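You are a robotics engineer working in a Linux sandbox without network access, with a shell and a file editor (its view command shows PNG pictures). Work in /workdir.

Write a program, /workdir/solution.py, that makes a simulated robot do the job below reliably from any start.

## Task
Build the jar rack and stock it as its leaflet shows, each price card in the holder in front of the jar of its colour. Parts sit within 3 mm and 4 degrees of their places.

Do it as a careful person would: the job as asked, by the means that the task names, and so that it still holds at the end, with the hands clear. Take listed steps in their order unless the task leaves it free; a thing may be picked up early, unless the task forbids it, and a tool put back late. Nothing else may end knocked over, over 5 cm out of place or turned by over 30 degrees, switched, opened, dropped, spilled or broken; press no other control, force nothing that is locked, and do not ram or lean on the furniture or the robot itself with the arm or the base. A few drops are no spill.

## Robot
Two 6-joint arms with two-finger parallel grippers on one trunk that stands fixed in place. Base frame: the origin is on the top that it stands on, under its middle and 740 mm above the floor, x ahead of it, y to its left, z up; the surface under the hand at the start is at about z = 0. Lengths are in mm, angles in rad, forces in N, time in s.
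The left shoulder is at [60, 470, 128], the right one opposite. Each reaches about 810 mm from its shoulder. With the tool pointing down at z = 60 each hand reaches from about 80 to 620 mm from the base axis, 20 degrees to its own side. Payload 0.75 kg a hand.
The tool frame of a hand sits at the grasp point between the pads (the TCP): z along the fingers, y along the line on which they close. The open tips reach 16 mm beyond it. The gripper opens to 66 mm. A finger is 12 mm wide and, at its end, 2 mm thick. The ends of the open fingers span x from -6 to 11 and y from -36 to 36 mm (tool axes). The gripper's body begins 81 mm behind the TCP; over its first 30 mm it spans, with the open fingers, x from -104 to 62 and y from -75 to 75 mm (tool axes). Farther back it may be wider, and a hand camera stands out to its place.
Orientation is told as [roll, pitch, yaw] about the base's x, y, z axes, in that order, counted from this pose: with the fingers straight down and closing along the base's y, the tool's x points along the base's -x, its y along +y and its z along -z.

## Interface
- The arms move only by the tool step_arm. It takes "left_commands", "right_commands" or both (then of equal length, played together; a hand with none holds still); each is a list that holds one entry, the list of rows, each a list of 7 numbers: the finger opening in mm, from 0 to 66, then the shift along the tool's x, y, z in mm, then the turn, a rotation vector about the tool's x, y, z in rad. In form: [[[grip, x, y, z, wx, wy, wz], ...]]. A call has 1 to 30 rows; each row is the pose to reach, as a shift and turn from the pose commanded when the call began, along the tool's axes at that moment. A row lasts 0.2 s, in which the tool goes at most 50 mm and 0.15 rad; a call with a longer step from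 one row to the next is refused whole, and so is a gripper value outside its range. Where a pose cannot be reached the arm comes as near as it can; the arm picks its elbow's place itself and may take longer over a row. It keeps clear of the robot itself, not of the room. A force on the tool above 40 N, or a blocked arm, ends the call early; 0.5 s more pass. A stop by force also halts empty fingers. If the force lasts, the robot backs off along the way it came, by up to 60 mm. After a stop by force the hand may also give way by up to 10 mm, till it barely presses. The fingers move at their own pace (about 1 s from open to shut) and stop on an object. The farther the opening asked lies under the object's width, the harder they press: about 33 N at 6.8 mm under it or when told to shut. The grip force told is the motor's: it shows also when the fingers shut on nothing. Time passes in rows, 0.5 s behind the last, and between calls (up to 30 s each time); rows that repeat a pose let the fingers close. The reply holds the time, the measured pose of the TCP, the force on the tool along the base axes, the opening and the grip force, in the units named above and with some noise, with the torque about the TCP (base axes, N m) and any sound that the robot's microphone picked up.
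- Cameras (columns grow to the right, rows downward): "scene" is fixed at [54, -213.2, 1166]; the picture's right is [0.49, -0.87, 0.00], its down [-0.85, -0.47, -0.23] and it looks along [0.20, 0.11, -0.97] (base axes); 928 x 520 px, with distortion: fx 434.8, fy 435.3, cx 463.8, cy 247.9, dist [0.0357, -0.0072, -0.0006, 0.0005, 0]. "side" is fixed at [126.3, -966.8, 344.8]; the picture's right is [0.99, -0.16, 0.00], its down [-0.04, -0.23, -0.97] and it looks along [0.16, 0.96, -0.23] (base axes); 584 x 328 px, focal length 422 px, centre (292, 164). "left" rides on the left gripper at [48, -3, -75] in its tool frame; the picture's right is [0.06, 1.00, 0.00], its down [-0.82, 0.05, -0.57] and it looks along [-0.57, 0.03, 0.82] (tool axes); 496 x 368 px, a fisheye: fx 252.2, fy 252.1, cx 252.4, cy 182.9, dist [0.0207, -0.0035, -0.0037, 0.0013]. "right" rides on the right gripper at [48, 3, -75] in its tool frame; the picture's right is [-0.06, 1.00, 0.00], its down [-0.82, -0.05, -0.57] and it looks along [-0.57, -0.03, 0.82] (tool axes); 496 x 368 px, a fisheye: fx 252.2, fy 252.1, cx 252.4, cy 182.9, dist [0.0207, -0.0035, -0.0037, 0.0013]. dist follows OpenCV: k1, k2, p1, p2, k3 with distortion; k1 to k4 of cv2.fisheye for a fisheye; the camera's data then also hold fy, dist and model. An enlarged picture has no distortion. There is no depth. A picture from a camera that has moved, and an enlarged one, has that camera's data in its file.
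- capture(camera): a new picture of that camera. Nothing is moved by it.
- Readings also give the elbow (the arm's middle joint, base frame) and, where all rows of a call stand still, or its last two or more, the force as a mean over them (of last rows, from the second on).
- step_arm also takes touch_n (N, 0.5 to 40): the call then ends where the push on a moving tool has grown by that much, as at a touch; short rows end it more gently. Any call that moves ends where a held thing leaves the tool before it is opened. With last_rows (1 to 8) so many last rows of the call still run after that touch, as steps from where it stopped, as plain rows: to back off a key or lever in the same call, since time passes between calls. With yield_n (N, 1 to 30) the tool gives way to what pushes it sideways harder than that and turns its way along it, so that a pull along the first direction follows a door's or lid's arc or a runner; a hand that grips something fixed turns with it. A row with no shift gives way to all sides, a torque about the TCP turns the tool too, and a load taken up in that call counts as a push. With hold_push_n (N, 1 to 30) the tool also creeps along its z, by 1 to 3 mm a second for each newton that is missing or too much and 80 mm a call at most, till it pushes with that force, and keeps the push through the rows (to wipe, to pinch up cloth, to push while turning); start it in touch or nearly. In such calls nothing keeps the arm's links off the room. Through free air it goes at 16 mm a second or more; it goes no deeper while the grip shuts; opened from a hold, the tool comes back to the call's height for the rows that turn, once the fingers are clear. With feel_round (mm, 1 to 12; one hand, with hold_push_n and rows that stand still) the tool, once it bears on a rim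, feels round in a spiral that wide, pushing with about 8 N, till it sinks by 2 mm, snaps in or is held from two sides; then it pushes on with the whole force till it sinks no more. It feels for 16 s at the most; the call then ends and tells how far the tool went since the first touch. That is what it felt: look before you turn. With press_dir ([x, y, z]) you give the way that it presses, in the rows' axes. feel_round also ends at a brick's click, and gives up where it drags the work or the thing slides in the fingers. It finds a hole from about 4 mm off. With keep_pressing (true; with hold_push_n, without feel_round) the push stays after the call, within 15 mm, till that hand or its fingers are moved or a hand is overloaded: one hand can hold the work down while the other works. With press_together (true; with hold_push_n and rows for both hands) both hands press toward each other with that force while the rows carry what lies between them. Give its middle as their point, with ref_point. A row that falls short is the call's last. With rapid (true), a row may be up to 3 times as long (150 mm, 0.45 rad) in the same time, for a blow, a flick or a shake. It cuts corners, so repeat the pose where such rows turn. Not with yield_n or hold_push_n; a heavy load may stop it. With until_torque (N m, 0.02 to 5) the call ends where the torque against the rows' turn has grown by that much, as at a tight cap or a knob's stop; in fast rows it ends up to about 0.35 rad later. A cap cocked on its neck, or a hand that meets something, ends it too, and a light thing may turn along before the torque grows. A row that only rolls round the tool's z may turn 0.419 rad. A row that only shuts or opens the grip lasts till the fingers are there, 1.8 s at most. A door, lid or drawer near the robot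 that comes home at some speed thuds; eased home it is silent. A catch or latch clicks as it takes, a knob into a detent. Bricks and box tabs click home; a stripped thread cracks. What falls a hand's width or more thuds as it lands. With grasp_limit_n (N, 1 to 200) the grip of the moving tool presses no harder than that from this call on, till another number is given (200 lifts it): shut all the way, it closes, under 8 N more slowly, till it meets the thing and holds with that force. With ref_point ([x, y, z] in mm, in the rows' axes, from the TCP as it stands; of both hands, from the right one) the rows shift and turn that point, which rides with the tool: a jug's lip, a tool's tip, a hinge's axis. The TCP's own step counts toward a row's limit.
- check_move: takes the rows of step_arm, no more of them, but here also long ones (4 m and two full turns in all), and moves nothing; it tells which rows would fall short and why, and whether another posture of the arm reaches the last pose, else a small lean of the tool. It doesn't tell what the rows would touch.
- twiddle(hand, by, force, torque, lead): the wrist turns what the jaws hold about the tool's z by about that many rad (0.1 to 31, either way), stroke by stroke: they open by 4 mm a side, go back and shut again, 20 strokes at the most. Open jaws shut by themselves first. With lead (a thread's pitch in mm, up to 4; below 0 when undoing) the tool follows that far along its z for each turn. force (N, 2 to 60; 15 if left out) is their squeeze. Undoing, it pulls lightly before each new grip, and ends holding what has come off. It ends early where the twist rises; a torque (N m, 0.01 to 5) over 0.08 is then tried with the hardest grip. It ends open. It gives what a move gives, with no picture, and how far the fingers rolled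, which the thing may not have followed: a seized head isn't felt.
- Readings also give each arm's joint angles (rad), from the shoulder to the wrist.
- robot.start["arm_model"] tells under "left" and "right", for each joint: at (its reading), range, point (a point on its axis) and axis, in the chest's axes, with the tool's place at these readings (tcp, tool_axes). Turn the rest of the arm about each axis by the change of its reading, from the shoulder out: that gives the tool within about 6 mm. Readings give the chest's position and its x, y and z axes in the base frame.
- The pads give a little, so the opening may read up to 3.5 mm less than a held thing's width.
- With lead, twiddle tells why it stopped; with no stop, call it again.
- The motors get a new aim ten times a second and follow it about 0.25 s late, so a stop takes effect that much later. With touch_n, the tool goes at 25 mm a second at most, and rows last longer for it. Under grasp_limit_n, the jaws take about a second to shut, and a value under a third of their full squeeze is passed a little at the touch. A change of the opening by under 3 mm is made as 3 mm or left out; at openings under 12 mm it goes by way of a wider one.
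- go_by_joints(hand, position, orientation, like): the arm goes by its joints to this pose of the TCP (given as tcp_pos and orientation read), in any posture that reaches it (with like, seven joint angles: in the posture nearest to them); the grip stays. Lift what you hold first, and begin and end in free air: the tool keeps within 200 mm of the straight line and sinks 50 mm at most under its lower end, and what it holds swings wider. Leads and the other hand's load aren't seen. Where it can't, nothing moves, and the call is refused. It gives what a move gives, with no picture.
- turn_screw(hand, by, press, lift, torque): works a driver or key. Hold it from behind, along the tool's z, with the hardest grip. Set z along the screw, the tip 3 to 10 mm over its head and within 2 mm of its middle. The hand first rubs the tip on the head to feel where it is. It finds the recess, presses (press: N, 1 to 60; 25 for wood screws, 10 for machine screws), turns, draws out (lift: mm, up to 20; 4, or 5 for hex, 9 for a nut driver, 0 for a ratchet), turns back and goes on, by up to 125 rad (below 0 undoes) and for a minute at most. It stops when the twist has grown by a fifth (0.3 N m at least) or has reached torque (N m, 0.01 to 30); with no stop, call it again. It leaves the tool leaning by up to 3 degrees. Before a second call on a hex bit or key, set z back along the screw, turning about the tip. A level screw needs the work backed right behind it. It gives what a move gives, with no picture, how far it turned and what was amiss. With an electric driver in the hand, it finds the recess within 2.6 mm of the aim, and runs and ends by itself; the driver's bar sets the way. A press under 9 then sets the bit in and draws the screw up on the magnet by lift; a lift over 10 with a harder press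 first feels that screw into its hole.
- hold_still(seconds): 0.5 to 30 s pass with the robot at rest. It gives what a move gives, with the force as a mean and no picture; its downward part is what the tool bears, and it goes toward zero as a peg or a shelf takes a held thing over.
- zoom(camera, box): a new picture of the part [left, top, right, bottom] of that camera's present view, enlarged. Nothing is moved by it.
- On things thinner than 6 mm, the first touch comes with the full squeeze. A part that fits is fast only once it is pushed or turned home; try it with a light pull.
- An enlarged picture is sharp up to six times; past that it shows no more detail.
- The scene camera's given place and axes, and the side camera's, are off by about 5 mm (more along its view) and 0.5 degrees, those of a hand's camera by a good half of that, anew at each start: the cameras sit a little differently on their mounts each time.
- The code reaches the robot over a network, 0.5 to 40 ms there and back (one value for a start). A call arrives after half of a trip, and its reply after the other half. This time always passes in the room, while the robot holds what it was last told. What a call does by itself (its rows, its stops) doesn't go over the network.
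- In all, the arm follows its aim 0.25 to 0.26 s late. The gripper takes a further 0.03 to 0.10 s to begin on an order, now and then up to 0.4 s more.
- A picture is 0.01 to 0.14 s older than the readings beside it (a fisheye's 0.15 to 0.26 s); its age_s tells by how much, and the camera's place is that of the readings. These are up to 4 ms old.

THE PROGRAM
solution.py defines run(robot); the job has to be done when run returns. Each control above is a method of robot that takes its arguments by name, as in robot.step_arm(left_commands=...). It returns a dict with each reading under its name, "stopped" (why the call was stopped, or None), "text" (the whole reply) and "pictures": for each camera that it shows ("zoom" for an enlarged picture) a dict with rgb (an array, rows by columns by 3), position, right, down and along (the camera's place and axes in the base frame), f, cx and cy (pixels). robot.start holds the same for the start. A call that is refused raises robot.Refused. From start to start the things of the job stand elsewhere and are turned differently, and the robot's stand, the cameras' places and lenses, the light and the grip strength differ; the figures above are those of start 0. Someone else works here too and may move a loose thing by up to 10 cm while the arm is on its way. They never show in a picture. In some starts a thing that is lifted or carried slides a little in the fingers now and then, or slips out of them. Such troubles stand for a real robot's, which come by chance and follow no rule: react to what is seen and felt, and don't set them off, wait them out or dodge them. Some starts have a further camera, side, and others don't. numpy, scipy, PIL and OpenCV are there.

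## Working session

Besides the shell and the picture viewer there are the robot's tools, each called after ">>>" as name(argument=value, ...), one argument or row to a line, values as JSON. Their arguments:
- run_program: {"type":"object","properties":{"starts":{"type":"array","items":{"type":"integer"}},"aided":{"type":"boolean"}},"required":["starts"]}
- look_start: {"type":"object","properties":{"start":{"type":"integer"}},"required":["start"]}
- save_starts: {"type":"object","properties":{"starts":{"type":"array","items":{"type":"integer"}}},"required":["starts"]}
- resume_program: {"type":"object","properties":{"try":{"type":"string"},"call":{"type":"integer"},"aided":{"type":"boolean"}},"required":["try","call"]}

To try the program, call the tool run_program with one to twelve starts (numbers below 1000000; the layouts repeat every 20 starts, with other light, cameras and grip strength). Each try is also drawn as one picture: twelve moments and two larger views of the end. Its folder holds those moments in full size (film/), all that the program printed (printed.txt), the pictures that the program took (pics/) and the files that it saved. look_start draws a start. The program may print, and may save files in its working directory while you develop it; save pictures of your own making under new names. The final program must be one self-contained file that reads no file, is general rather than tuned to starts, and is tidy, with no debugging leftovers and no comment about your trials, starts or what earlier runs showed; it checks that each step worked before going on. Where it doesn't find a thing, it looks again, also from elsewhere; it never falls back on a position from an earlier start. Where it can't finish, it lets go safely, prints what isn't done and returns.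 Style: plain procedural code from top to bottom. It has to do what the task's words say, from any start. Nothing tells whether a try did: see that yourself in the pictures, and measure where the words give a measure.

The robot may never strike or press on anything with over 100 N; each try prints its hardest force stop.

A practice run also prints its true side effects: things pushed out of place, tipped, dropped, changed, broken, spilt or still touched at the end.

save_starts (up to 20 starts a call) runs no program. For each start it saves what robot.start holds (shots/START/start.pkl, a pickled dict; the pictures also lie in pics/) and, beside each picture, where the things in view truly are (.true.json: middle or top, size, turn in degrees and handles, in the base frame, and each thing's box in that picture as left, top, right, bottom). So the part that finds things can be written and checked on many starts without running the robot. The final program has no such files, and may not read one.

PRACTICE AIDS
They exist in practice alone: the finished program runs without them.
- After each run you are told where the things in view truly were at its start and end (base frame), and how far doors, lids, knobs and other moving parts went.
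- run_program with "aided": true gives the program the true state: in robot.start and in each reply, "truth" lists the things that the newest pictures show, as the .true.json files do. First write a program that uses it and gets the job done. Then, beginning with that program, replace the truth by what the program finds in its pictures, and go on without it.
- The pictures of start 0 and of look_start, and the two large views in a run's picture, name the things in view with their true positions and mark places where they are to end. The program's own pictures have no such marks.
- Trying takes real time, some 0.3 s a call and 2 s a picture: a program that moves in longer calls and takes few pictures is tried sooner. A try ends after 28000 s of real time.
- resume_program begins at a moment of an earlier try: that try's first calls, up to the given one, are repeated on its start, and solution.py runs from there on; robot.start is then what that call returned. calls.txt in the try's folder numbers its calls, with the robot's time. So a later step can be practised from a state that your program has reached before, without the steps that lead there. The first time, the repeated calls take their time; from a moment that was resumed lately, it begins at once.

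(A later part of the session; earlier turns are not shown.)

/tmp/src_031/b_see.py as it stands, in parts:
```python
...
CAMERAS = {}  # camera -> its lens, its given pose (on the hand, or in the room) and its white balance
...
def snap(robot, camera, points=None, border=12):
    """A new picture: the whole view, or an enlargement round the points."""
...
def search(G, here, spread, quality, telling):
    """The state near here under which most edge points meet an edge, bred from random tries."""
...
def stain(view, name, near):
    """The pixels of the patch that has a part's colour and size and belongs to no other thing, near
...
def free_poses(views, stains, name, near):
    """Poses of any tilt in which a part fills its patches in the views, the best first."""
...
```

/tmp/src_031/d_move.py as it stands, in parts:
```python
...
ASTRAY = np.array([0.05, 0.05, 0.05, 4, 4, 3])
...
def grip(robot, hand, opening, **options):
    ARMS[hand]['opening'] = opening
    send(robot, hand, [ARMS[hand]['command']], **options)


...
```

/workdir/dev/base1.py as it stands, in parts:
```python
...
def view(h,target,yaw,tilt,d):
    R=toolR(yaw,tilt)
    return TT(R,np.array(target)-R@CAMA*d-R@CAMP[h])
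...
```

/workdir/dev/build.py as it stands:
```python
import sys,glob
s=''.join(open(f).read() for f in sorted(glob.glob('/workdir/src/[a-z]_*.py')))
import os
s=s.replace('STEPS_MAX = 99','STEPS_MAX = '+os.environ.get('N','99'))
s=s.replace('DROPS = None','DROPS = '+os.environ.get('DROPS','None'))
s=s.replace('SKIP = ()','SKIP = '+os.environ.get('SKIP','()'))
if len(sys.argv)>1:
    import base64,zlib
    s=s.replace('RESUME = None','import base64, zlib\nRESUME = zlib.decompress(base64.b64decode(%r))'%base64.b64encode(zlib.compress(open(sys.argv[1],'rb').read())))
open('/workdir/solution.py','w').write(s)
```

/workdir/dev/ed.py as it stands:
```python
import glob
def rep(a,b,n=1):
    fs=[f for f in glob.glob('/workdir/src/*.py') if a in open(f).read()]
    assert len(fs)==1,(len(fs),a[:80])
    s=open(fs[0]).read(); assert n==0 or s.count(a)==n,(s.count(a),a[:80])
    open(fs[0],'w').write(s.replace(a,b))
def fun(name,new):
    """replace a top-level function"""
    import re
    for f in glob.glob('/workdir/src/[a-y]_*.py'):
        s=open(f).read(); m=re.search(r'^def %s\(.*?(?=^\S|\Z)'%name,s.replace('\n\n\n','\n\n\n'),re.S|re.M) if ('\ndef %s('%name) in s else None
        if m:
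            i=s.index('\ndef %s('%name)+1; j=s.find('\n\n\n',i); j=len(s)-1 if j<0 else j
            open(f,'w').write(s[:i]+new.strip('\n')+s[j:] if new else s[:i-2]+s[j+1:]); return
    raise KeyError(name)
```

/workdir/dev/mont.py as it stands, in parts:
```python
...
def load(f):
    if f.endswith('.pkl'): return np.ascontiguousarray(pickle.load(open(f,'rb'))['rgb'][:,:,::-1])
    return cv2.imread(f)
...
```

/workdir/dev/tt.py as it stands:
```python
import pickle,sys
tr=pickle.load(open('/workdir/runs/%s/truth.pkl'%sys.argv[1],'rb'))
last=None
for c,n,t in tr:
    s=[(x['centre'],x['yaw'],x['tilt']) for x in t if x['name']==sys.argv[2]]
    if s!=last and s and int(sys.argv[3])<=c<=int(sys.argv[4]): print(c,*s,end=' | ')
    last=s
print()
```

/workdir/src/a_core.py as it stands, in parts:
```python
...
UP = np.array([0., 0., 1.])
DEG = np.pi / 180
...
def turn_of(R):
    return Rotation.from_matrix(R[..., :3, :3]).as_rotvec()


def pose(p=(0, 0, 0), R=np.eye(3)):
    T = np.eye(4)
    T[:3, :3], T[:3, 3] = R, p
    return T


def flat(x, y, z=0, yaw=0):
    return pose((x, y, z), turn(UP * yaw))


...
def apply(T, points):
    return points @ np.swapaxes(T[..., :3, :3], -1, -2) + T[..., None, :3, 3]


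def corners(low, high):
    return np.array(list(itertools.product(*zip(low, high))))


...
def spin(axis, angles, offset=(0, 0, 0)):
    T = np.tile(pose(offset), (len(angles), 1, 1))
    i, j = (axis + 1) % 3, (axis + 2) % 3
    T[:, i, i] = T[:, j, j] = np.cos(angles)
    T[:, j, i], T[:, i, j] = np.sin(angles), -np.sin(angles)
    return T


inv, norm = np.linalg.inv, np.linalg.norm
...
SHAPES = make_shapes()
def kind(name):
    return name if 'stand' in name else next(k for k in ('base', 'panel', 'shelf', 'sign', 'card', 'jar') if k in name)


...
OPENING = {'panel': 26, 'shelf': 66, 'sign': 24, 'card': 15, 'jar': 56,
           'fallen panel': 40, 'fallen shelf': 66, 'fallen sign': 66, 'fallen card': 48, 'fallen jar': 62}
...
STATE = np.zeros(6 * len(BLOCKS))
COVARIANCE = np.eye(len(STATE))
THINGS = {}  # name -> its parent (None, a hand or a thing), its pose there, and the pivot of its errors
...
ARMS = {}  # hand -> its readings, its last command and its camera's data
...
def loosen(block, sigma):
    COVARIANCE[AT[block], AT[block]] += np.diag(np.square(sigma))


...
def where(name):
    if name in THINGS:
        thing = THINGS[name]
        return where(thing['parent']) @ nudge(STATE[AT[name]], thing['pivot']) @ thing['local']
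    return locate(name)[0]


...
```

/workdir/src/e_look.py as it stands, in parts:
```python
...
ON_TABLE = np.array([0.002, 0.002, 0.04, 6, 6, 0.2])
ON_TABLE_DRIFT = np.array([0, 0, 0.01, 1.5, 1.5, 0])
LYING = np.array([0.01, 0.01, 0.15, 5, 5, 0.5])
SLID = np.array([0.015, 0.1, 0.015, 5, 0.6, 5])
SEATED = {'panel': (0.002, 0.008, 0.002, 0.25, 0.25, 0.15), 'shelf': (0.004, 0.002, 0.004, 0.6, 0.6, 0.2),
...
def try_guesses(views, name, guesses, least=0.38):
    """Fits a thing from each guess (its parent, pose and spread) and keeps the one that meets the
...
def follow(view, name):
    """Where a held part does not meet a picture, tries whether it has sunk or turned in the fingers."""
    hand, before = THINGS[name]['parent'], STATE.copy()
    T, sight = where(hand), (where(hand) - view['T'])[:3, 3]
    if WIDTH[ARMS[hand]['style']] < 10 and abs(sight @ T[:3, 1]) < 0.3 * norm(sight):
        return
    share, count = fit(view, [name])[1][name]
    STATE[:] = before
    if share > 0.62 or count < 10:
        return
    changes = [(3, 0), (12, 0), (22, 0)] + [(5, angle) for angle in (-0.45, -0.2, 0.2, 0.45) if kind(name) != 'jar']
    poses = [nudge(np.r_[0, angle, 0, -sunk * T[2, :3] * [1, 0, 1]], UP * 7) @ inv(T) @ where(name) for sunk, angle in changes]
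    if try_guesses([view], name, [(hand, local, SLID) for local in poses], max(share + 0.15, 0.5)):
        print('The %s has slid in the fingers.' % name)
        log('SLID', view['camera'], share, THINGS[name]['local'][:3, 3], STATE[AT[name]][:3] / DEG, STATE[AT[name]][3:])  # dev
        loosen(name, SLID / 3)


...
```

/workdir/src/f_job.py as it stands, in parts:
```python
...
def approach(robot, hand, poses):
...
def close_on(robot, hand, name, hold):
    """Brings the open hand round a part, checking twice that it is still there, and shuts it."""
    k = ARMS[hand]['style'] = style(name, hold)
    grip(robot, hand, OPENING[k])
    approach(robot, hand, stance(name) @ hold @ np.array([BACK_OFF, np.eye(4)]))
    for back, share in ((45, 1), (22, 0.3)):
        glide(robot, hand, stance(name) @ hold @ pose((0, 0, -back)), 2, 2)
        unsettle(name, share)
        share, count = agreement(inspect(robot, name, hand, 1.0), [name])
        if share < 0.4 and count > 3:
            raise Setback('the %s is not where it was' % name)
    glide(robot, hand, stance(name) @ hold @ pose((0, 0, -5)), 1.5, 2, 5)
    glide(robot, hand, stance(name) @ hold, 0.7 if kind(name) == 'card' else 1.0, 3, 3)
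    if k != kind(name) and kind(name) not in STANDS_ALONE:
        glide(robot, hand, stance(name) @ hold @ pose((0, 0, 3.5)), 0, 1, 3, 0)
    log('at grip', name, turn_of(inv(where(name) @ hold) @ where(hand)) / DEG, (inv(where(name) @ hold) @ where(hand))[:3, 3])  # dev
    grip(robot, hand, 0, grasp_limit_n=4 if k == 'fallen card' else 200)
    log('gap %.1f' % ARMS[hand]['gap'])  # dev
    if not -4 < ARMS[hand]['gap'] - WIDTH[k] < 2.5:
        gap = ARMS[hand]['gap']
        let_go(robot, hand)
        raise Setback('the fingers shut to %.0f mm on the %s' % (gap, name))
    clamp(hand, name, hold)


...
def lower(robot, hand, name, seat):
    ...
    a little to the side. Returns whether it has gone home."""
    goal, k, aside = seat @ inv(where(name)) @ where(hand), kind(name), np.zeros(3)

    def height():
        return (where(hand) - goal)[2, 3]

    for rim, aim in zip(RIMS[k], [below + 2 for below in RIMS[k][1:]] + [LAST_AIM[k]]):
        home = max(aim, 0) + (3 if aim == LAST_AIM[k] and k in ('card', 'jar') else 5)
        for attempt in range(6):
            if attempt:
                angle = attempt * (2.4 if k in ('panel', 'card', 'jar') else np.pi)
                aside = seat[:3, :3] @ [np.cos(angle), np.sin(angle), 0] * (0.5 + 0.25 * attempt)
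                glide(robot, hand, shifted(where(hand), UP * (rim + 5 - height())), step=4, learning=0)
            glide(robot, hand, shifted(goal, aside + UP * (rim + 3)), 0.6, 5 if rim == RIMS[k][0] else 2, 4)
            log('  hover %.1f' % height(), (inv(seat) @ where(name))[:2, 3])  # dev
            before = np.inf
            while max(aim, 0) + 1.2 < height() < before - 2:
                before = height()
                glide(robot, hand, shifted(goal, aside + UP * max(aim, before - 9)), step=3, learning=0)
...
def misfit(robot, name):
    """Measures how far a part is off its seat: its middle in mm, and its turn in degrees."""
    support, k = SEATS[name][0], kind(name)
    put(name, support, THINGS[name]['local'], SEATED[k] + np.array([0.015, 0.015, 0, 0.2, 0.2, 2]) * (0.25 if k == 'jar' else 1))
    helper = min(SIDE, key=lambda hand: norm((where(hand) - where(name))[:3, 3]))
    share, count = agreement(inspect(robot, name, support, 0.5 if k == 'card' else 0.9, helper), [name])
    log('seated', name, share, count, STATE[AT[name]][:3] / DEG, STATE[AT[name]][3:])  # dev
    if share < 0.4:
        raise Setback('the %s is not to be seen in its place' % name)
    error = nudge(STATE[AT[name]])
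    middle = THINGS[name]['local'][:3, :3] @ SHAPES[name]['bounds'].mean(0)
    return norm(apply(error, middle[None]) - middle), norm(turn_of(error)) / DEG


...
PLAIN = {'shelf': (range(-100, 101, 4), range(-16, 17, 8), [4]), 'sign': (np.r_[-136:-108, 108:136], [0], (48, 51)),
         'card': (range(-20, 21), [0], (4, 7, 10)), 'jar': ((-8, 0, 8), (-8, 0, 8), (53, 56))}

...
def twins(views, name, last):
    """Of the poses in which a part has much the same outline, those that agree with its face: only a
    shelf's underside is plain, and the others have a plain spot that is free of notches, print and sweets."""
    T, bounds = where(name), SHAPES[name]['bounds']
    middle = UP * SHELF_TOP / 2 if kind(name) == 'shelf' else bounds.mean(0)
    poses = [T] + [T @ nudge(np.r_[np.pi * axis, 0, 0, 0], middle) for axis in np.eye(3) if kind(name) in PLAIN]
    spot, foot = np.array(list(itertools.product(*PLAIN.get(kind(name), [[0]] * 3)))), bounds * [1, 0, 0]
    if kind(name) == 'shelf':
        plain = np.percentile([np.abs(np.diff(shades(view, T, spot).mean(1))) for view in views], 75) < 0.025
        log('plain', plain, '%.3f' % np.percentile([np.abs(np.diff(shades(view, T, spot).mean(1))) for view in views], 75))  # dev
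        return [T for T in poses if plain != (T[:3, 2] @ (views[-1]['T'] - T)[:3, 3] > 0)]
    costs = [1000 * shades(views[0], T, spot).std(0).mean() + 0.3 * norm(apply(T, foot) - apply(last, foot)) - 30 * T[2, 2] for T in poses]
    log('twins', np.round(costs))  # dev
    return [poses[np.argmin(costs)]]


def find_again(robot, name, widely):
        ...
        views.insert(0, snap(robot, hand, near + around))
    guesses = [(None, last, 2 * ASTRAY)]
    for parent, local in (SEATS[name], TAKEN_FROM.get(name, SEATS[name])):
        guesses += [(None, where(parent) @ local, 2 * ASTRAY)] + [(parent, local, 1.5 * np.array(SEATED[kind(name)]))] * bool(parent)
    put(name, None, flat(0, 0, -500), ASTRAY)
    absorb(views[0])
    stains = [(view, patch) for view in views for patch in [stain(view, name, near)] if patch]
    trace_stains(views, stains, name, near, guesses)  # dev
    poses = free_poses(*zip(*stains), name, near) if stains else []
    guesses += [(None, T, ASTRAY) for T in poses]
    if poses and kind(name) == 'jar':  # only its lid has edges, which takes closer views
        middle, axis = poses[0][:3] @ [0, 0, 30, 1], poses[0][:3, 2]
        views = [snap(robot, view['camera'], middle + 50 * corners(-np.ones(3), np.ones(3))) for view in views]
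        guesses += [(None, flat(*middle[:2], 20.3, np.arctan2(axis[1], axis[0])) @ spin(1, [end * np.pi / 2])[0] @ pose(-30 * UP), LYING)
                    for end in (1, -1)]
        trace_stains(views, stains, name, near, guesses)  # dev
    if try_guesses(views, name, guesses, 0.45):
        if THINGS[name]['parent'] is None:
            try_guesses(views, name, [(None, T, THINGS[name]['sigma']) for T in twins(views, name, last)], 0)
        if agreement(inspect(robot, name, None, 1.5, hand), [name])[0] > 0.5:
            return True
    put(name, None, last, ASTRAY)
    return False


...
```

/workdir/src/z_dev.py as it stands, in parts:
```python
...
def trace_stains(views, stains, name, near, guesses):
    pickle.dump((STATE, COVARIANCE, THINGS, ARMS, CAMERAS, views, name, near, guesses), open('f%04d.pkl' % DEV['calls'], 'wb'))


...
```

```bash
cd /workdir; ls runs/033_start3/f0*.pkl runs/033_start1/f0*.pkl | tr '\n' ' '; grep "find \|twins\|inspect" runs/033_start3/log.txt | awk '$1>630 && $1<720' | cut -c1-140;  grep "find \|twins\|inspect\|at grip" runs/033_start1/log.txt | awk '$1>380' | cut -c1-140
```

```text
runs/033_start1/f0266.pkl runs/033_start1/f0268.pkl runs/033_start1/f0396.pkl runs/033_start1/f0398.pkl runs/033_start1/f0410.pkl runs/033_start1/f0412.pkl runs/033_start1/f0430.pkl runs/033_start1/f0432.pkl runs/033_start1/f0437.pkl runs/033_start1/f0439.pkl runs/033_start1/f0485.pkl runs/033_start1/f0487.pkl runs/033_start1/f0492.pkl runs/033_start1/f0494.pkl runs/033_start1/f0554.pkl runs/033_start1/f0556.pkl runs/033_start3/f0263.pkl runs/033_start3/f0291.pkl runs/033_start3/f0324.pkl runs/033_start3/f0389.pkl runs/033_start3/f0391.pkl runs/033_start3/f0404.pkl runs/033_start3/f0406.pkl runs/033_start3/f0538.pkl runs/033_start3/f0540.pkl runs/033_start3/f0549.pkl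 runs/033_start3/f0551.pkl runs/033_start3/f0654.pkl runs/033_start3/f0656.pkl runs/033_start3/f0669.pkl runs/033_start3/f0671.pkl runs/033_start3/f0686.pkl runs/033_start3/f0688.pkl runs/033_start3/f0703.pkl runs/033_start3/f0705.pkl runs/033_start3/f0755.pkl runs/033_start3/f0757.pkl runs/033_start3/f0771.pkl runs/033_start3/f0773.pkl runs/033_start3/f0833.pkl runs/033_start3/f0835.pkl runs/033_start3/f0848.pkl runs/033_start3/f0850.pkl runs/033_start3/f0904.pkl runs/033_start3/f0906.pkl runs/033_start3/f0913.pkl runs/033_start3/f0915.pkl  633 1061 inspect yellow jar [0.9, 81.8] [0.7 0.4 0.5]
 636 1065 inspect yellow jar [0.9, 66.6] [0.6 0.3 0.5]
 656 1113 find yellow jar 0.26/44 0.00/17 0.00/17 0.19/59 0.85/19 0.41/18 0.70/26 0.51/33 0.91/18 0.39/17
 656 1113 twins [348. 282. 280. 343.]
 656 1113 find yellow jar 0.41/17
 664 1129 inspect yellow jar [0.2, 147.6] [1.1 1.1 0.3]
 671 1143 find yellow jar 0.30/45 0.00/16 0.00/16 0.11/70 0.41/25 0.84/28 0.37/36 0.49/18 0.38/24 0.88/18
 671 1143 twins [390. 258. 256. 385.]
 671 1143 find yellow jar 0.35/31
 679 1163 inspect yellow jar [0.2, 136.6] [1.2 1.2 0.7]
 688 1181 find yellow jar 0.34/47 0.00/16 0.00/16 0.01/68 0.86/21 0.55/20 0.37/32 0.67/33 0.56/20 0.43/42 0.86/19 0.15/34
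 688 1181 twins [364. 259. 262. 369.]
 688 1181 find yellow jar 0.36/28
 697 1196 inspect yellow jar [0.1, 116.6] [1.2 1.3 0.7]
 705 1210 find yellow jar 0.37/22 0.00/16 0.00/16 0.24/57 0.85/15 0.47/27 0.86/25 0.89/16 0.31/17
 705 1210 twins [402. 240. 242. 408.]
 705 1210 find yellow jar 0.31/9
 707 1212 inspect yellow jar [0.5, 44.4] [1.2 1.2 1. ]
 710 1217 find yellow jar 0.25/33
 714 1222 find yellow jar 0.30/33
 718 1231 find yellow jar 0.25/33
 398  594 find blue jar 0.21/45 0.00/0 0.00/0 0.01/62 0.70/15 0.87/17 0.57/16 0.89/18
 398  594 twins [266. 208. 210. 272.]
 398  594 find blue jar 0.39/16
 405  604 inspect blue jar [0.2, 114.2] [1.5 1.7 0.4]
 412  614 find blue jar 0.14/49 0.00/0 0.00/0 0.10/52 0.24/33 0.60/32 0.46/56 0.31/20 0.43/29 0.48/52 0.22/36 0.76/18
 412  614 twins [297. 226. 225. 296.]
 412  614 find blue jar 0.34/27
 422  632 inspect blue jar [0.1, 126.8] [1.5 1.7 0.8]
 432  648 find blue jar 0.08/42 0.00/0 0.00/0 0.09/63 0.79/15 0.61/25 0.87/14 0.35/15 0.91/15
 439  661 find blue jar 0.20/48 0.00/0 0.00/0 0.02/76 0.36/23 0.91/18 0.33/30 0.26/23 0.90/19
 442  665 find blue jar 0.26/26
 446  670 find blue jar 0.30/26
 450  677 find blue jar 0.26/26
 465  705 find blue jar 0.15/35
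 469  711 find blue jar 0.00/0
 473  719 find blue jar 0.17/53
 487  742 find blue jar 0.11/46 0.00/0 0.00/0 0.03/76 0.92/17 0.73/15 0.64/26 0.92/15 0.32/15
 494  752 find blue jar 0.16/48 0.00/0 0.00/0 0.08/69 0.55/19 0.89/24 0.42/32 0.61/17 0.90/19
 494  752 twins [300. 177. 180. 307.]
 494  752 find blue jar 0.55/17
 502  762 inspect blue jar [0.4, 136.0] [1.3 1.9 1.1]
 505  767 find blue jar 0.27/26
 509  773 find blue jar 0.23/26
 513  781 find blue jar 0.27/26
 529  828 find blue jar 0.24/37
 540  859 find blue jar 0.28/50
 546  874 find blue jar 0.39/5
 556  893 find blue jar 0.14/41 0.00/0 0.00/0 0.10/66 0.55/24 0.73/15 0.83/25 0.68/15 0.70/16
 556  893 twins [278. 245. 242. 272.]
 556  893 find blue jar 0.70/16
 558  895 inspect blue jar [0.6, 26.0] [1.2 1.4 0.9]
 562  902 inspect blue jar [0.7, 16.2] [0.8 1.6 1. ]
 565  905 inspect blue jar [0.6, 24.2] [0.9 1.5 1. ]
 567  907 at grip blue jar [-0.3  0.1 -0.1] [-0.6  0.2 -0.6]
 574  922 find blue jar 0.43/32 0.35/31 0.30/31
 577  937 find blue jar 0.34/28 0.43/42 0.09/35
 578  939 find blue jar 0.32/27 0.33/28 0.17/32
 580  944 find blue jar 0.51/36 0.34/45 0.19/39
 581  945 find blue jar 0.33/32 0.39/31 0.25/32
 581  945 inspect blue jar [0.2, 196.0] [1.2 0.8 1.3]
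 584  954 find blue jar 0.41/32 0.34/31 0.20/23
 585  955 find blue jar 0.73/24 0.00/0 0.00/0
 586  956 find blue jar 0.47/23 0.48/22 0.48/22
 586  956 inspect blue jar [0.3, 88.6] [1.4 3.8 0.7]
 592  964 find blue jar 0.44/34 0.36/37 0.18/30
 594  967 find blue jar 0.37/22 0.44/25 0.41/24
 597  973 find blue jar 0.44/36 0.44/37 0.14/36
 598  975 find blue jar 0.35/26 0.40/32 0.48/26
 600  980 find blue jar 0.42/13 0.40/12 0.20/12
 601  981 find blue jar 0.32/27 0.42/32 0.49/32
 601  981 inspect blue jar [0.2, 235.8] [0.8 0.5 0.8]
 605  988 find blue jar 0.37/32 0.51/33 0.45/39
 607  996 find blue jar 0.29/41 0.28/44 0.24/41
 608  998 find blue jar 0.45/39 0.45/35 0.48/33
 610 1002 find blue jar 0.43/28 0.31/37 0.21/34
 611 1004 find blue jar 0.31/36 0.48/33 0.48/33
 611 1004 inspect blue jar [0.3, 219.0] [0.8 0.6 1.4]
 615 1010 find blue jar 0.30/29 0.38/28 0.41/33
 617 1014 find blue jar 0.41/33 0.34/37 0.47/31
 617 1014 inspect blue jar [0.3, 91.8] [1.  2.2 0.7]
 627 1031 find blue jar 0.38/34 0.29/34 0.21/34
 629 1034 find blue jar 0.41/33 0.44/33 0.47/33
 632 1041 find blue jar 0.51/38 0.31/37 0.36/36
 633 1043 find blue jar 0.42/34 0.43/33 0.46/34
 635 1047 find blue jar 0.35/37 0.36/37 0.31/44
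 636 1049 find blue jar 0.39/33 0.45/33 0.45/33
 636 1049 inspect blue jar [0.3, 244.6] [0.7 0.5 0.7]
 639 1054 find blue jar 0.30/44 0.37/43 0.25/44
 641 1058 find blue jar 0.39/33 0.42/33 0.44/34
 643 1065 find blue jar 0.38/38 0.43/31 0.26/37
 644 1067 find blue jar 0.43/33 0.42/33 0.46/35
 646 1074 find blue jar 0.40/38 0.37/46 0.34/41
 647 1076 find blue jar 0.45/34 0.50/34 0.50/34
 647 1076 inspect blue jar [0.4, 255.6] [0.6 0.5 0.6]
 650 1081 find blue jar 0.50/41 0.51/41 0.38/42
 652 1084 find blue jar 0.42/34 0.39/33 0.50/33
 654 1089 find blue jar 0.40/44 0.34/38 0.35/38
 655 1091 find blue jar 0.45/33 0.40/32 0.47/34
 657 1095 find blue jar 0.47/36 0.26/51 0.24/37
 658 1097 find blue jar 0.40/34 0.41/32 0.47/33
 658 1097 inspect blue jar [0.3, 266.6] [0.6 0.5 0.6]
```

```bash
cd /workdir; cat > /tmp/x.py <<'EOF'
from ed import *
rep('''    poses = free_poses(*zip(*stains), name, near) if stains else []
    guesses += [(None, T, ASTRAY) for T in poses]
    if poses and kind(name) == 'jar':  # only its lid has edges, which takes closer views
        middle, axis = poses[0][:3] @ [0, 0, 30, 1], poses[0][:3, 2]
        views = [snap(robot, view['camera'], middle + 50 * corners(-np.ones(3), np.ones(3))) for view in views]
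        guesses += [(None, flat(*middle[:2], 20.3, np.arctan2(axis[1], axis[0])) @ spin(1, [end * np.pi / 2])[0] @ pose(-30 * UP), LYING)
                    for end in (1, -1)]
        trace_stains(views, stains, name, near, guesses)  # dev
    if try_guesses(views, name, guesses, 0.45):
''','''    poses, spread = free_poses(*zip(*stains), name, near) if stains else [], ASTRAY
    if poses and kind(name) == 'jar':  # only its lid has edges, which takes closer views
        (x, y, z), axis = poses[0][:3] @ [0, 0, 30, 1], poses[0][:3, 2]
        views = [snap(robot, view['camera'], corners((x - 50, y - 50, z - 50), (x + 50, y + 50, z + 50))) for view in views]
        if z < 38:
            lying = flat(x, y, 20.3, np.arctan2(axis[1], axis[0])) @ spin(1, [np.pi / 2, -np.pi / 2]) @ pose(-30 * UP)
            poses, spread = [flat(x, y), *lying], ON_TABLE * [3, 3, 4, 1, 1, 2]
        trace_stains(views, stains, name, near, guesses)  # dev
    if try_guesses(views, name, guesses + [(None, T, spread) for T in poses], 0.35 if kind(name) == 'jar' else 0.45):
''')
rep('''LYING = np.array([0.01, 0.01, 0.15, 5, 5, 0.5])
''','')
rep('''(4, 7, 10)), 'jar': ((-8, 0, 8), (-8, 0, 8), (53, 56))}''','''(4, 7, 10))}''')
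rep("a plain spot that is free of notches, print and sweets.","a plain spot that is free of notches and print.")
rep('''    changes = [(3, 0), (12, 0), (22, 0)] + [(5, angle) for angle in (-0.45, -0.2, 0.2, 0.45) if kind(name) != 'jar']
''','''    changes, spread = [(3, 0), (12, 0), (22, 0)] + [(5, angle) for angle in (-0.45, -0.2, 0.2, 0.45)], SLID
    if kind(name) == 'jar':  # it hangs under the pads, and so hardly turns
        changes, spread = [(sunk, 0) for sunk in range(-6, 25, 6)], SLID * [1, 0.2, 1, 0.6, 1, 0.7]
''')
rep("[(hand, local, SLID) for local in poses]","[(hand, local, spread) for local in poses]")
rep("        loosen(name, SLID / 3)","        loosen(name, spread / 3)")
rep('''    middle = THINGS[name]['local'][:3, :3] @ SHAPES[name]['bounds'].mean(0)
    return norm(apply(error, middle[None]) - middle), norm(turn_of(error)) / DEG''',
'''    middle = THINGS[name]['local'][:3, :3] @ SHAPES[name]['bounds'].mean(0) * (1.9 if k == 'jar' else 1)
    return norm(apply(error, middle[None]) - middle), norm(turn_of(error)) / DEG''')
rep('"""Measures how far a part is off its seat: its middle in mm, and its turn in degrees."""','"""Measures how far a part is off its seat: its middle (a jar\'s lid) in mm, and its turn in degrees."""')
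EOF
PYTHONPATH=dev python3 /tmp/x.py; python3 dev/build.py; cd dev; cat common.py | head -20
cat > t52.py <<'EOF'
from rp import *
import common
def log(*a): print(*a)
for f in sys.argv[1:]:
    f=sorted(glob.glob('/workdir/runs/'+f))[0]
    c=int(f[-8:-4]); g=f[:-8]+'%04d.pkl'%(c-2)
    a=pickle.load(open(g,'rb'))
    STATE[:],COVARIANCE[:]=a[0],a[1]; THINGS.clear(); THINGS.update(a[2]); ARMS.update(a[3]); CAMERAS.update(a[4])
    views,name,near,guesses=a[5:9]
    stains=[(v,p) for v in views for p in [stain(v,name,near)] if p]
    poses=free_poses(*zip(*stains),name,near); spread=ASTRAY
    (x, y, z), axis = poses[0][:3] @ [0, 0, 30, 1], poses[0][:3, 2]
    views=pickle.load(open(f,'rb'))[5]
    if z<38:
        lying = flat(x, y, 20.3, np.arctan2(axis[1], axis[0])) @ spin(1, [np.pi / 2, -np.pi / 2]) @ pose(-30 * UP)
        poses, spread = [flat(x, y), *lying], ON_TABLE * [3, 3, 4, 1, 1, 2]
    ok=try_guesses(views,name,guesses+[(None,T,spread) for T in poses],0.35)
    T=where(name); print('   ',f[14:],ok,len(stains),round(z),apply(T,SHAPES[name]['bounds'].mean(0)[None])[0].round(),T[:3,2])
EOF
python3 t52.py $(cd ../runs; for r in 033_start{1,3,5,7,9,10}; do ls $r/f0*.pkl | awk -F'[f.]' '{n=$2+0; if (n-p==2) print $0; p=n}' | head -6; done) 2>&1 | grep -v " pic " | cut -c1-120 | awk '{$1=$1; if ($3=="find") {$1=$2=$3=""; printf "%s", $0} else print}'
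```

```text
import sys,time,glob,json,pickle,os
sys.path.insert(0,'/workdir/dev')
from mont import mont
for f in sorted(glob.glob('/workdir/src/[a-z]_*.py')): exec(compile(open(f).read(),f,'exec'))
np.set_printoptions(linewidth=200,suppress=True,precision=2)
_s=open('/workdir/dev/feas.py').read(); exec(_s[_s.index('def truth'):_s.index('if __name__')])
   purple jar 0.23/39 0.00/0 0.00/0 0.21/59 0.16/61 0.59/14 0.64/26033_start1/f0268.pkl True 2 23 [ 198. -454. 20.] [ 1. -0.03 -0. ]
   blue jar 0.13/48 0.00/0 0.00/0 0.02/66 0.17/62 0.87/16 0.25/15033_start1/f0398.pkl True 2 24 [ 230. -358. 21.] [0.89 0.46 0. ]
   blue jar 0.26/47 0.00/0 0.00/0 0.10/52 0.24/63 0.10/18 0.93/19033_start1/f0412.pkl True 2 33 [ 230. -358. 21.] [0.89 0.46 0. ]
   blue jar 0.09/42 0.00/0 0.00/0 0.14/54 0.18/58 0.93/13 0.47/19033_start1/f0432.pkl True 2 19 [ 230. -357. 21.] [0.89 0.46 0. ]
   blue jar 0.15/52 0.00/0 0.00/0 0.07/81 0.24/69 0.92/20 0.13/19033_start1/f0439.pkl True 2 22 [ 230. -357. 21.] [0.89 0.46 0. ]
   blue jar 0.15/47 0.00/0 0.00/0 0.03/66 0.21/64 0.93/16 0.34/15033_start1/f0487.pkl True 2 19 [ 229. -358. 21.] [0.89 0.46 0. ]
   purple jar 0.41/32 0.00/0 0.00/0 0.09/57 0.21/59 0.49/8 0.93/22033_start3/f0391.pkl True 2 21 [ 284. -517. 20.] [ 0.87 0.5 -0. ]
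   purple jar 0.47/35 0.00/0 0.00/0 0.11/72 0.18/69 0.60/17 0.87/29033_start3/f0406.pkl True 2 20 [ 283. -516. 20.] [ 0.86 0.5 -0. ]
   blue jar 0.21/49 0.00/31 0.00/31 0.28/67 0.14/58 0.61/17 0.93/30033_start3/f0540.pkl True 2 23 [ 202. -394. 20.] [ 1. -0. -0.]
   blue jar 0.89/18 0.00/31 0.00/31 0.27/59 0.20/68 0.36/13 0.90/18033_start3/f0551.pkl True 2 24 [ 201. -394. 20.] [ 1. -0. 0.]
   yellow jar 0.47/47 0.00/17 0.00/17 0.17/64 0.18/70 0.35/19 0.91/19033_start3/f0656.pkl True 2 22 [ 202. -327. 21.] [0.72 0.7 0. ]
   yellow jar 0.24/45 0.00/16 0.00/16 0.13/68 0.23/67 0.17/31 0.88/18033_start3/f0671.pkl True 2 21 [ 202. -328. 21.] [0.69 0.72 0. ]
   purple jar 0.18/51 0.00/0 0.00/0 0.24/61 0.15/66 0.73/20 0.49/29033_start5/f0281.pkl True 2 20 [ 130. -300. 21.] [0.01 1. 0. ]
   blue jar 0.32/25 0.00/0 0.00/0 0.23/53 0.22/51 0.80/4 0.32/37033_start5/f0386.pkl False 2 24 [ -0. 0. -470.] [-0. 0. 1.]
   blue jar 0.27/36 0.00/0 0.00/0 0.17/48 0.30/51 0.79/4 0.35/32033_start5/f0393.pkl False 2 25 [ 0. -0. -470.] [ 0. -0. 1.]
   blue jar 0.26/59 0.00/0 0.00/0 0.29/55 0.16/48 0.91/4 0.26/35033_start5/f0402.pkl False 2 20 [ 0. -0. -470.] [ 0. -0. 1.]
   blue jar 0.36/47 0.00/0 0.00/0 0.22/48 0.22/50 0.11/34 0.74/4033_start5/f0410.pkl False 2 21 [ -0. 0. -470.] [-0. 0. 1.]
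   blue jar 0.38/44 0.00/0 0.00/0 0.17/52 0.29/49 0.84/4 0.47/34033_start5/f0466.pkl True 2 28 [ 302. -221. 20.] [ 1. -0. -0.01]
   purple jar 0.32/42 0.00/0 0.00/0 0.31/47 0.15/51 0.29/27 0.82/30033_start7/f0261.pkl True 2 26 [ 169. -335. 20.] [-0.87 -0.48 -0. ]
   blue jar 0.18/36 0.00/0 0.00/0 0.24/35 0.20/52 0.92/29 0.14/7033_start7/f0386.pkl True 2 25 [ 224. -313. 20.] [-0.98 0.22 -0. ]
   blue jar 0.05/45 0.00/0 0.00/0 0.18/59 0.18/55 0.87/26 0.26/8033_start7/f0399.pkl True 2 19 [ 225. -312. 20.] [-0.98 0.22 -0. ]
   yellow jar 0.13/43 0.00/0 0.00/0 0.24/52 0.09/59 0.78/4 0.94/24033_start7/f0526.pkl True 2 24 [ 217. -254. 20.] [ 0.48 -0.88 -0. ]
   purple jar 0.12/51 0.00/0 0.00/0 0.22/70 0.19/73 0.57/16 0.61/33033_start9/f0262.pkl True 2 21 [ 174. -362. 20.] [ 0.96 0.26 -0. ]
   purple jar 0.32/44 0.00/0 0.00/0 0.19/68 0.19/69 0.72/29 0.51/16033_start9/f0269.pkl True 2 19 [ 174. -361. 20.] [ 0.96 0.27 -0. ]
   blue jar 0.20/26 0.00/0 0.00/0 0.07/65 0.15/74 0.73/27 0.46/25033_start9/f0391.pkl True 2 24 [ 277. -357. 20.] [ 1. 0.02 -0. ]
   yellow jar 0.23/53 0.00/0 0.00/0 0.43/58 0.10/49 0.42/38 0.92/16033_start9/f0517.pkl True 2 25 [ 203. -304. 20.] [ 0.09 -1. -0. ]
   purple jar 0.24/29 0.00/0 0.00/0 0.26/67 0.28/73 0.42/36 0.90/28033_start10/f0275.pkl True 2 24 [ 91. -282. 21.] [-0.53 0.85 0.01]
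   purple jar 0.39/55 0.00/0 0.00/0 0.13/64 0.39/66 0.33/40 0.90/25033_start10/f0290.pkl True 2 21 [ 90. -283. 20.] [-0.53 0.85 0. ]
   purple jar 0.15/57 0.00/0 0.00/0 0.08/63 0.38/67 0.88/26 0.34/37033_start10/f0309.pkl True 2 22 [ 89. -284. 20.] [-0.53 0.85 0. ]
   purple jar 0.38/63 0.00/0 0.00/0 0.30/60 0.36/70 0.90/30 0.35/24033_start10/f0324.pkl True 2 31 [ 89. -283. 20.] [-0.53 0.85 0. ]
   purple jar 0.27/62 0.00/0 0.00/0 0.27/62 0.18/63 0.54/16 0.91/24033_start10/f0400.pkl True 2 20 [ 89. -283. 21.] [-0.52 0.85 0.01]
   purple jar 0.25/59 0.00/0 0.00/0 0.26/65 0.17/65 0.89/24 0.18/36033_start10/f0416.pkl True 2 21 [ 89. -284. 21.] [-0.53 0.85 0. ]
```

```bash
cd /workdir; awk '$1>=225 && $1<=345' runs/033_start3/log.txt | grep -v " pic \| find " | cut -c1-250 | head -40; cd dev; python3 tt.py 033_start3 "jar shelf" 240 340 | cut -c1-1500
```

```text
 226  358 inspect shelf 2 [0.9, 222.0] [2.  2.1 0.3]
 229  361   hover 17.4 [-0.4 -0.1]
 230  363   sink 10.5 [ 0.1 -1.6]
 231  364   sink 3.2 [ 0.3 -2.2]
 232  366   sink 0.8 [ 0.6 -2.1]
 236  371 plan shelf 2 0.82 right [ 0.  0. 19.]
 245  394 inspect shelf 2 [0.9, 267.0] [0.7 0.9 0.6]
 248  397 inspect shelf 2 [0.9, 276.8] [0.7 0.9 0.6]
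 250  399 at grip shelf 2 [-0.1 -0.1  0.1] [-0.3  0.3 -0.6]
 251  401 gap 57.2
 253  405    move right 4 stopped in row 5 (right hand): the held thing left the tool; the commanded pose is now the measured one ['stopped in row 5 (right hand): the held thing left the tool; the commanded pose is now the measured one']
 253  405 SETBACK the shelf 2 has slipped out of the fingers send
 263  425 plain False 0.109
 265  429 inspect shelf 2 [0.9, 342.2] [1.4 1.5 0.4]
 265  429 found shelf 2 True None [240.7  10.4   0.4] 0.10
 265  429 plan shelf 2 0.98 right [ 0.  0. 19.]
 272  447 inspect shelf 2 [0.9, 282.6] [0.7 0.9 0.6]
 275  450 inspect shelf 2 [0.9, 279.6] [0.7 0.9 0.6]
 277  452 at grip shelf 2 [-0.1 -0.1  0.1] [-0.1 -0.4 -0.1]
 278  453 gap 57.2
 280  455    move right 4 stopped in row 5 (right hand): the held thing left the tool; the commanded pose is now the measured one ['stopped in row 5 (right hand): the held thing left the tool; the commanded pose is now the measured one']
 280  455 SETBACK the shelf 2 has slipped out of the fingers send
 291  480 plain False 0.108
 293  483 inspect shelf 2 [0.9, 318.0] [1.3 1.4 0.3]
 293  483 found shelf 2 True None [239.6  10.3   0.4] 0.10
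 293  484 plan shelf 2 3.38 right [-3.5  0.  18.1]
 301  499 inspect shelf 2 [0.9, 371.0] [0.7 0.8 0.6]
 305  503 inspect shelf 2 [0.9, 388.8] [0.7 0.8 0.6]
 309  506 at grip shelf 2 [0.1 0.1 0.1] [0.1 0.  0.4]
 310  507 gap 57.2
 312  510    move right 4 stopped in row 5 (right hand): the held thing left the tool; the commanded pose is now the measured one ['stopped in row 5 (right hand): the held thing left the tool; the commanded pose is now the measured one']
 312  510 SETBACK the shelf 2 has slipped out of the fingers send
 324  540 plain False 0.102
 326  543 inspect shelf 2 [0.9, 309.8] [1.2 1.3 0.3]
 326  543 found shelf 2 True None [239.5   8.1  -0. ] 0.11
 326  544 plan shelf 2 4.33 right [-2.7  0.  21.5]
 333  555 inspect shelf 2 [0.9, 329.4] [0.7 0.9 0.6]
 337  558 inspect shelf 2 [0.9, 317.0] [0.7 0.9 0.6]
 339  561 at grip shelf 2 [-0.1  0.1 -0.2] [0.2 1.  0.3]
 340  561 gap 57.2
251 ([237.0, 5.0, 9.0], 4.0, 0) ([231.0, -113.0, 57.0], -169.0, 0) | 252 ([237.0, 4.0, 26.0], 4.0, 0) ([231.0, -113.0, 57.0], -169.0, 0) | 253 ([237.0, 6.0, 9.0], 3.0, 0) ([231.0, -113.0, 57.0], -169.0, 0) | 279 ([237.0, 5.0, 26.0], 3.0, 0) ([231.0, -113.0, 57.0], -169.0, 0) | 280 ([236.0, 6.0, 9.0], 2.0, 0) ([231.0, -113.0, 57.0], -169.0, 0) | 310 ([236.0, 5.0, 9.0], 1.0, 0) ([231.0, -113.0, 57.0], -169.0, 0) | 311 ([236.0, 5.0, 26.0], 1.0, 1) ([231.0, -113.0, 57.0], -169.0, 0) | 312 ([236.0, 4.0, 9.0], 3.0, 0) ([231.0, -113.0, 57.0], -169.0, 0) | 
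```

```bash
cd /workdir; python3 - <<'EOF'
import glob,re,collections,numpy as np
D=collections.defaultdict(list)
for f in sorted(glob.glob('runs/03[123]_*/log.txt')):
    L=[l for l in open(f) if ' pic ' not in l and ' find ' not in l]
    for i,l in enumerate(L):
        m=re.search(r'inspect (.*?) \[([\d.]+), ([\d.]+)\]',l)
        if m:
            k=[w for w in ('panel','shelf','sign','card','jar') if w in m[1]][0]
            nx=[x.split()[2] for x in L[i+1:i+3]]
            phase='grip' if 'at' in nx and nx[0] in('at','inspect') else 'seat' if 'hover' in nx and nx[0] in('hover','inspect') else None
            if phase: D[k,phase].append((float(m[2]),f[5:-8],l.split()[0],float(m[3])))
for k,v in sorted(D.items()):
    print(k,len(v),sorted(collections.Counter(x[0] for x in v).items()))
    if k[0] in('shelf','panel','sign'): print('    ',[x for x in v if x[0]<0.65][:12])
EOF
```

```text
('card', 'grip') 330 [(0.5, 6), (0.6, 17), (0.7, 37), (0.8, 179), (0.9, 91)]
('card', 'seat') 237 [(0.5, 1), (0.6, 5), (0.7, 27), (0.8, 107), (0.9, 97)]
('jar', 'grip') 346 [(0.0, 1), (0.6, 5), (0.7, 34), (0.8, 166), (0.9, 140)]
('jar', 'seat') 287 [(0.5, 4), (0.6, 22), (0.7, 98), (0.8, 130), (0.9, 33)]
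('panel', 'grip') 152 [(0.7, 2), (0.8, 83), (0.9, 67)]
     []
('panel', 'seat') 112 [(0.6, 1), (0.7, 2), (0.8, 29), (0.9, 80)]
     [(0.6, '031_start51', '106', 180.4)]
('shelf', 'grip') 148 [(0.4, 4), (0.5, 2), (0.7, 2), (0.8, 6), (0.9, 134)]
     [(0.4, '031_start45', '245', 298.8), (0.4, '031_start45', '249', 316.4), (0.5, '031_start45', '291', 430.4), (0.5, '031_start45', '295', 437.8), (0.4, '032_start2', '145', 284.8), (0.4, '032_start2', '149', 292.0)]
('shelf', 'seat') 137 [(0.5, 2), (0.6, 4), (0.7, 5), (0.8, 86), (0.9, 40)]
     [(0.6, '031_start45', '262', 210.4), (0.6, '031_start45', '269', 420.4), (0.6, '031_start45', '304', 429.2), (0.6, '031_start45', '308', 459.2), (0.5, '032_start2', '160', 367.4), (0.5, '032_start2', '164', 370.8)]
('sign', 'grip') 54 [(0.5, 1), (0.6, 1), (0.7, 6), (0.8, 34), (0.9, 12)]
     [(0.6, '031_start55', '321', 207.2), (0.5, '031_start55', '324', 203.2)]
('sign', 'seat') 44 [(0.6, 6), (0.7, 9), (0.8, 24), (0.9, 5)]
     [(0.6, '031_start44', '311', 234.2), (0.6, '031_start44', '319', 487.4), (0.6, '031_start59', '245', 323.4), (0.6, '032_start1', '274', 159.8), (0.6, '032_start1', '281', 360.6), (0.6, '032_start3', '323', 172.8)]
```

```bash
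cd /workdir; cat > /tmp/x.py <<'EOF'
from ed import *
rep('''        if share < 0.4 and count > 3:
''','''        if share < least and count > 3:
''')
rep('''    grip(robot, hand, OPENING[k])
    approach(''','''    least = 0.6 if k == 'shelf' and THINGS[name]['parent'] is None else 0.4  # moved endwise, it still meets its long edges
    grip(robot, hand, OPENING[k])
    approach(''')
rep("    for attempt in range(6):\n        try:\n            if attempt:","    for attempt in range(8):\n        try:\n            if attempt:")
EOF
PYTHONPATH=dev python3 /tmp/x.py; python3 dev/build.py; sed -n 300,380p src/a_core.py; cat dev/fake.py | head -70; cat dev/chk.py
```

```text
def shoulder(hand):
    return np.array([60., -470. * SIDE[hand], 128.])


def chain(hand, Q):
    """The six link frames for each row of joint angles, as the motors tell them."""
    elbow = UPPER_ARM * np.array([np.sin(ELBOW_BEND), 0, np.cos(ELBOW_BEND)])
    frames = [np.eye(4)]
    for q, axis, offset in zip(np.atleast_2d(Q).T, AXES, (shoulder(hand), 0, elbow, UP * FOREARM, 0, UP * WRIST)):
        frames.append(frames[-1] @ spin(axis, q * (SIDE[hand] if axis == 2 else 1), offset))
    return np.stack(frames[1:], 1)


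def unchain(hand, poses):
    """The joint angles for poses of the hand, as the motors tell them."""
    T, s = np.reshape(poses, (-1, 4, 4)), SIDE[hand]
    w = T[:, :3, 3] - T[:, :3, 2] * WRIST - shoulder(hand)
    heading = np.arctan2(w[:, 1], w[:, 0])
    bend = np.arccos(np.clip(((w * w).sum(1) - UPPER_ARM ** 2 - FOREARM ** 2) / (2 * UPPER_ARM * FOREARM), -1, 1))
    lift = np.arctan2(norm(w[:, :2], axis=1), w[:, 2]) - np.arctan2(np.sin(bend), UPPER_ARM / FOREARM + np.cos(bend))
    M = np.swapaxes(spin(2, heading) @ spin(1, lift + bend), 1, 2) @ T
    return np.c_[s * heading, lift - ELBOW_BEND, bend + ELBOW_BEND, s * np.arctan2(M[:, 1, 2], M[:, 0, 2]),
                 np.arccos(M[:, 2, 2].clip(-1, 1)), s * np.arctan2(M[:, 2, 1], -M[:, 2, 0])]


def arm_errors(hand):
    foot, joints, tool, play = (STATE[AT[hand + ' ' + error]] for error in ('foot', 'joints', 'tool', 'play'))
    return nudge(foot, shoulder(hand)), joints, nudge(tool + play)


def links(hand, Q):
    """The link frames as they truly lie."""
    foot, joints, tool = arm_errors(hand)
    frames = foot @ chain(hand, Q + joints)
    frames[:, 5] = frames[:, 5] @ tool
    return frames


def solve(hand, poses):
    """Joint readings that bring the hand truly to each pose, and whether they are within reach."""
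    foot, joints, tool = arm_errors(hand)
    Q = unchain(hand, inv(foot) @ np.reshape(poses, (-1, 4, 4)) @ inv(tool))
    return Q - joints, ((Q - joints > LOW) & (Q - joints < HIGH)).all(1) & (Q[:, 2] > LOW[2])


def balls(xs, ys, zs, radius):
    return [(x, y, z, radius) for x in xs for y in ys for z in zs]


FINGER = np.array(balls((-3, 2, 7), [1.2], [14], 2) + balls((-4, 1, 6), [2], [7], 3) + balls((-5, 0, 6), [4], [-1], 4.5)
                  + balls((-7, 6), [7], [-11], 7) + balls((-9, 6), [10], [-22], 10) + balls((-11, 7), [13], [-35], 12)
                  + balls((-15, 0, 14), [14], (-50, -66), 13))
PALM = np.array(balls((-18, 15), np.arange(-70, 71, 10), [-77], 5) + balls((-8, 6), np.arange(-60, 61, 20), [-88], 15)
                + balls((32, 47), (-6, 6), [-90], 16) + balls([52], (-8, 8), [-79], 10) + balls([-9], [0], [-120], 32)
                + balls((-52, -72, -92), [0], [-118], 26) + balls([0], [0], (-160, -200), 42))
UPPER_BALLS = np.array(balls([0], [0], (70, 140, 210), 48) + balls([15], [0], [290], 62))
FOREARM_BALLS = np.array(balls([0], [0], [0], 55) + balls([0], [0], np.arange(60, 271, 35), 36))


def hand_balls(gap):
    finger = FINGER + [0, gap / 2, 0, 0]
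    return np.vstack([finger, finger * [1, -1, 1, 1], PALM])


def arm_balls(frames, gap, load=np.zeros((0, 3))):
    """Middles and radii of the balls that stand for an arm: upper arm, forearm, hand, load."""
    groups = ((1, UPPER_BALLS), (2, FOREARM_BALLS), (5, hand_balls(gap)), (5, np.c_[load, np.zeros(len(load))]))
    return (np.concatenate([apply(frames[:, link], b[:, :3]) for link, b in groups], 1),
            np.concatenate([b[:, 3] for _, b in groups]))


def present_balls(hand):
    middles, radii = arm_balls(links(hand, ARMS[hand]['q']), ARMS[hand]['gap'])
    return middles[0], radii
import sys,ast,builtins
src=open('/workdir/solution.py').read(); tree=ast.parse(src)
top=set(dir(builtins))
def bound(n):
    s=set()
    for x in ast.walk(n):
        if isinstance(x,ast.Name) and isinstance(x.ctx,(ast.Store,ast.Del)): s.add(x.id)
        elif isinstance(x,ast.arg): s.add(x.arg)
        elif isinstance(x,(ast.FunctionDef,ast.ClassDef)): s.add(x.name)
        elif isinstance(x,ast.alias): s.add((x.asname or x.name).split('.')[0])
        elif isinstance(x,ast.ExceptHandler) and x.name: s.add(x.name)
    return s
for n in tree.body: top|= {n.name} if isinstance(n,(ast.FunctionDef,ast.ClassDef)) else bound(n)
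used=set()
for n in tree.body:
    b=bound(n); loads={x.id for x in ast.walk(n) if isinstance(x,ast.Name) and isinstance(x.ctx,ast.Load)}; used|=loads
    for u in loads-b-top: print('undefined',u,'in',getattr(n,'name',n.lineno))
    if isinstance(n,ast.FunctionDef):
        for u in b-loads-{n.name,'_'}: print('unused local',u,'in',n.name)
print('unused top',top-used-set(dir(builtins)))
import sys,pickle,glob,numpy as np
# last truth of each thing against its seat
S={'panel':[(122.1,0,107.6),(-122.1,0,107.6)],'shelf':[(0,-43.6,56.7),(0,20.4,110.7)],'sign':[(0,63.85,196.8)]}
for row,(y,z) in ((('purple','pink','blue'),(20.4,109.1)),(('red','yellow','green'),(-43.6,55.1))):
    for i,c in enumerate(row):
        S[c+' sweet']=[((i-1)*72,y+5.1,z+30.5)]; S[c+' price']=[((i-1)*72,y-24.6,z+17.5)]
for r in sorted(glob.glob('/workdir/runs/%s*'%sys.argv[1])):
    try: tr=pickle.load(open(r+'/truth.pkl','rb'))
    except Exception: continue
    if not tr: continue
    last={}
    for c,n,t in tr:
        g={}
        for x in t: g.setdefault(x['name'],[]).append(x)
        for k,v in g.items():
            if len(v)>=len(last.get(k,[])): last[k]=v
    b=last['jar rack base'][0]; a=np.radians(b['yaw']); R=np.array([[np.cos(a),np.sin(a),0],[-np.sin(a),np.cos(a),0],[0,0,1]])
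    out=[]
    for k,v in last.items():
        key=[s for s in S if s in k and not (s=='shelf' and 'base' in k)]
        if not key: continue
        for x in v:
            p=R@(np.array(x['centre'])-[*b['centre'][:2],0]); e=min(np.linalg.norm(p-s) for s in S[key[0]])
            dy=0 if 'sweet' in k else abs((x['yaw']-b['yaw']+180)%360-180)
            out.append((e,x['tilt'],dy,k))
    print(r.split('/')[-1],'max off %.1f'%max(o[0] for o in out),'tilts',[(o[3][:10],o[1]) for o in out if o[1]>=2],[(o[3],round(o[0],1),o[2]) for o in out if o[0]>2.5 or o[2]>2])
```

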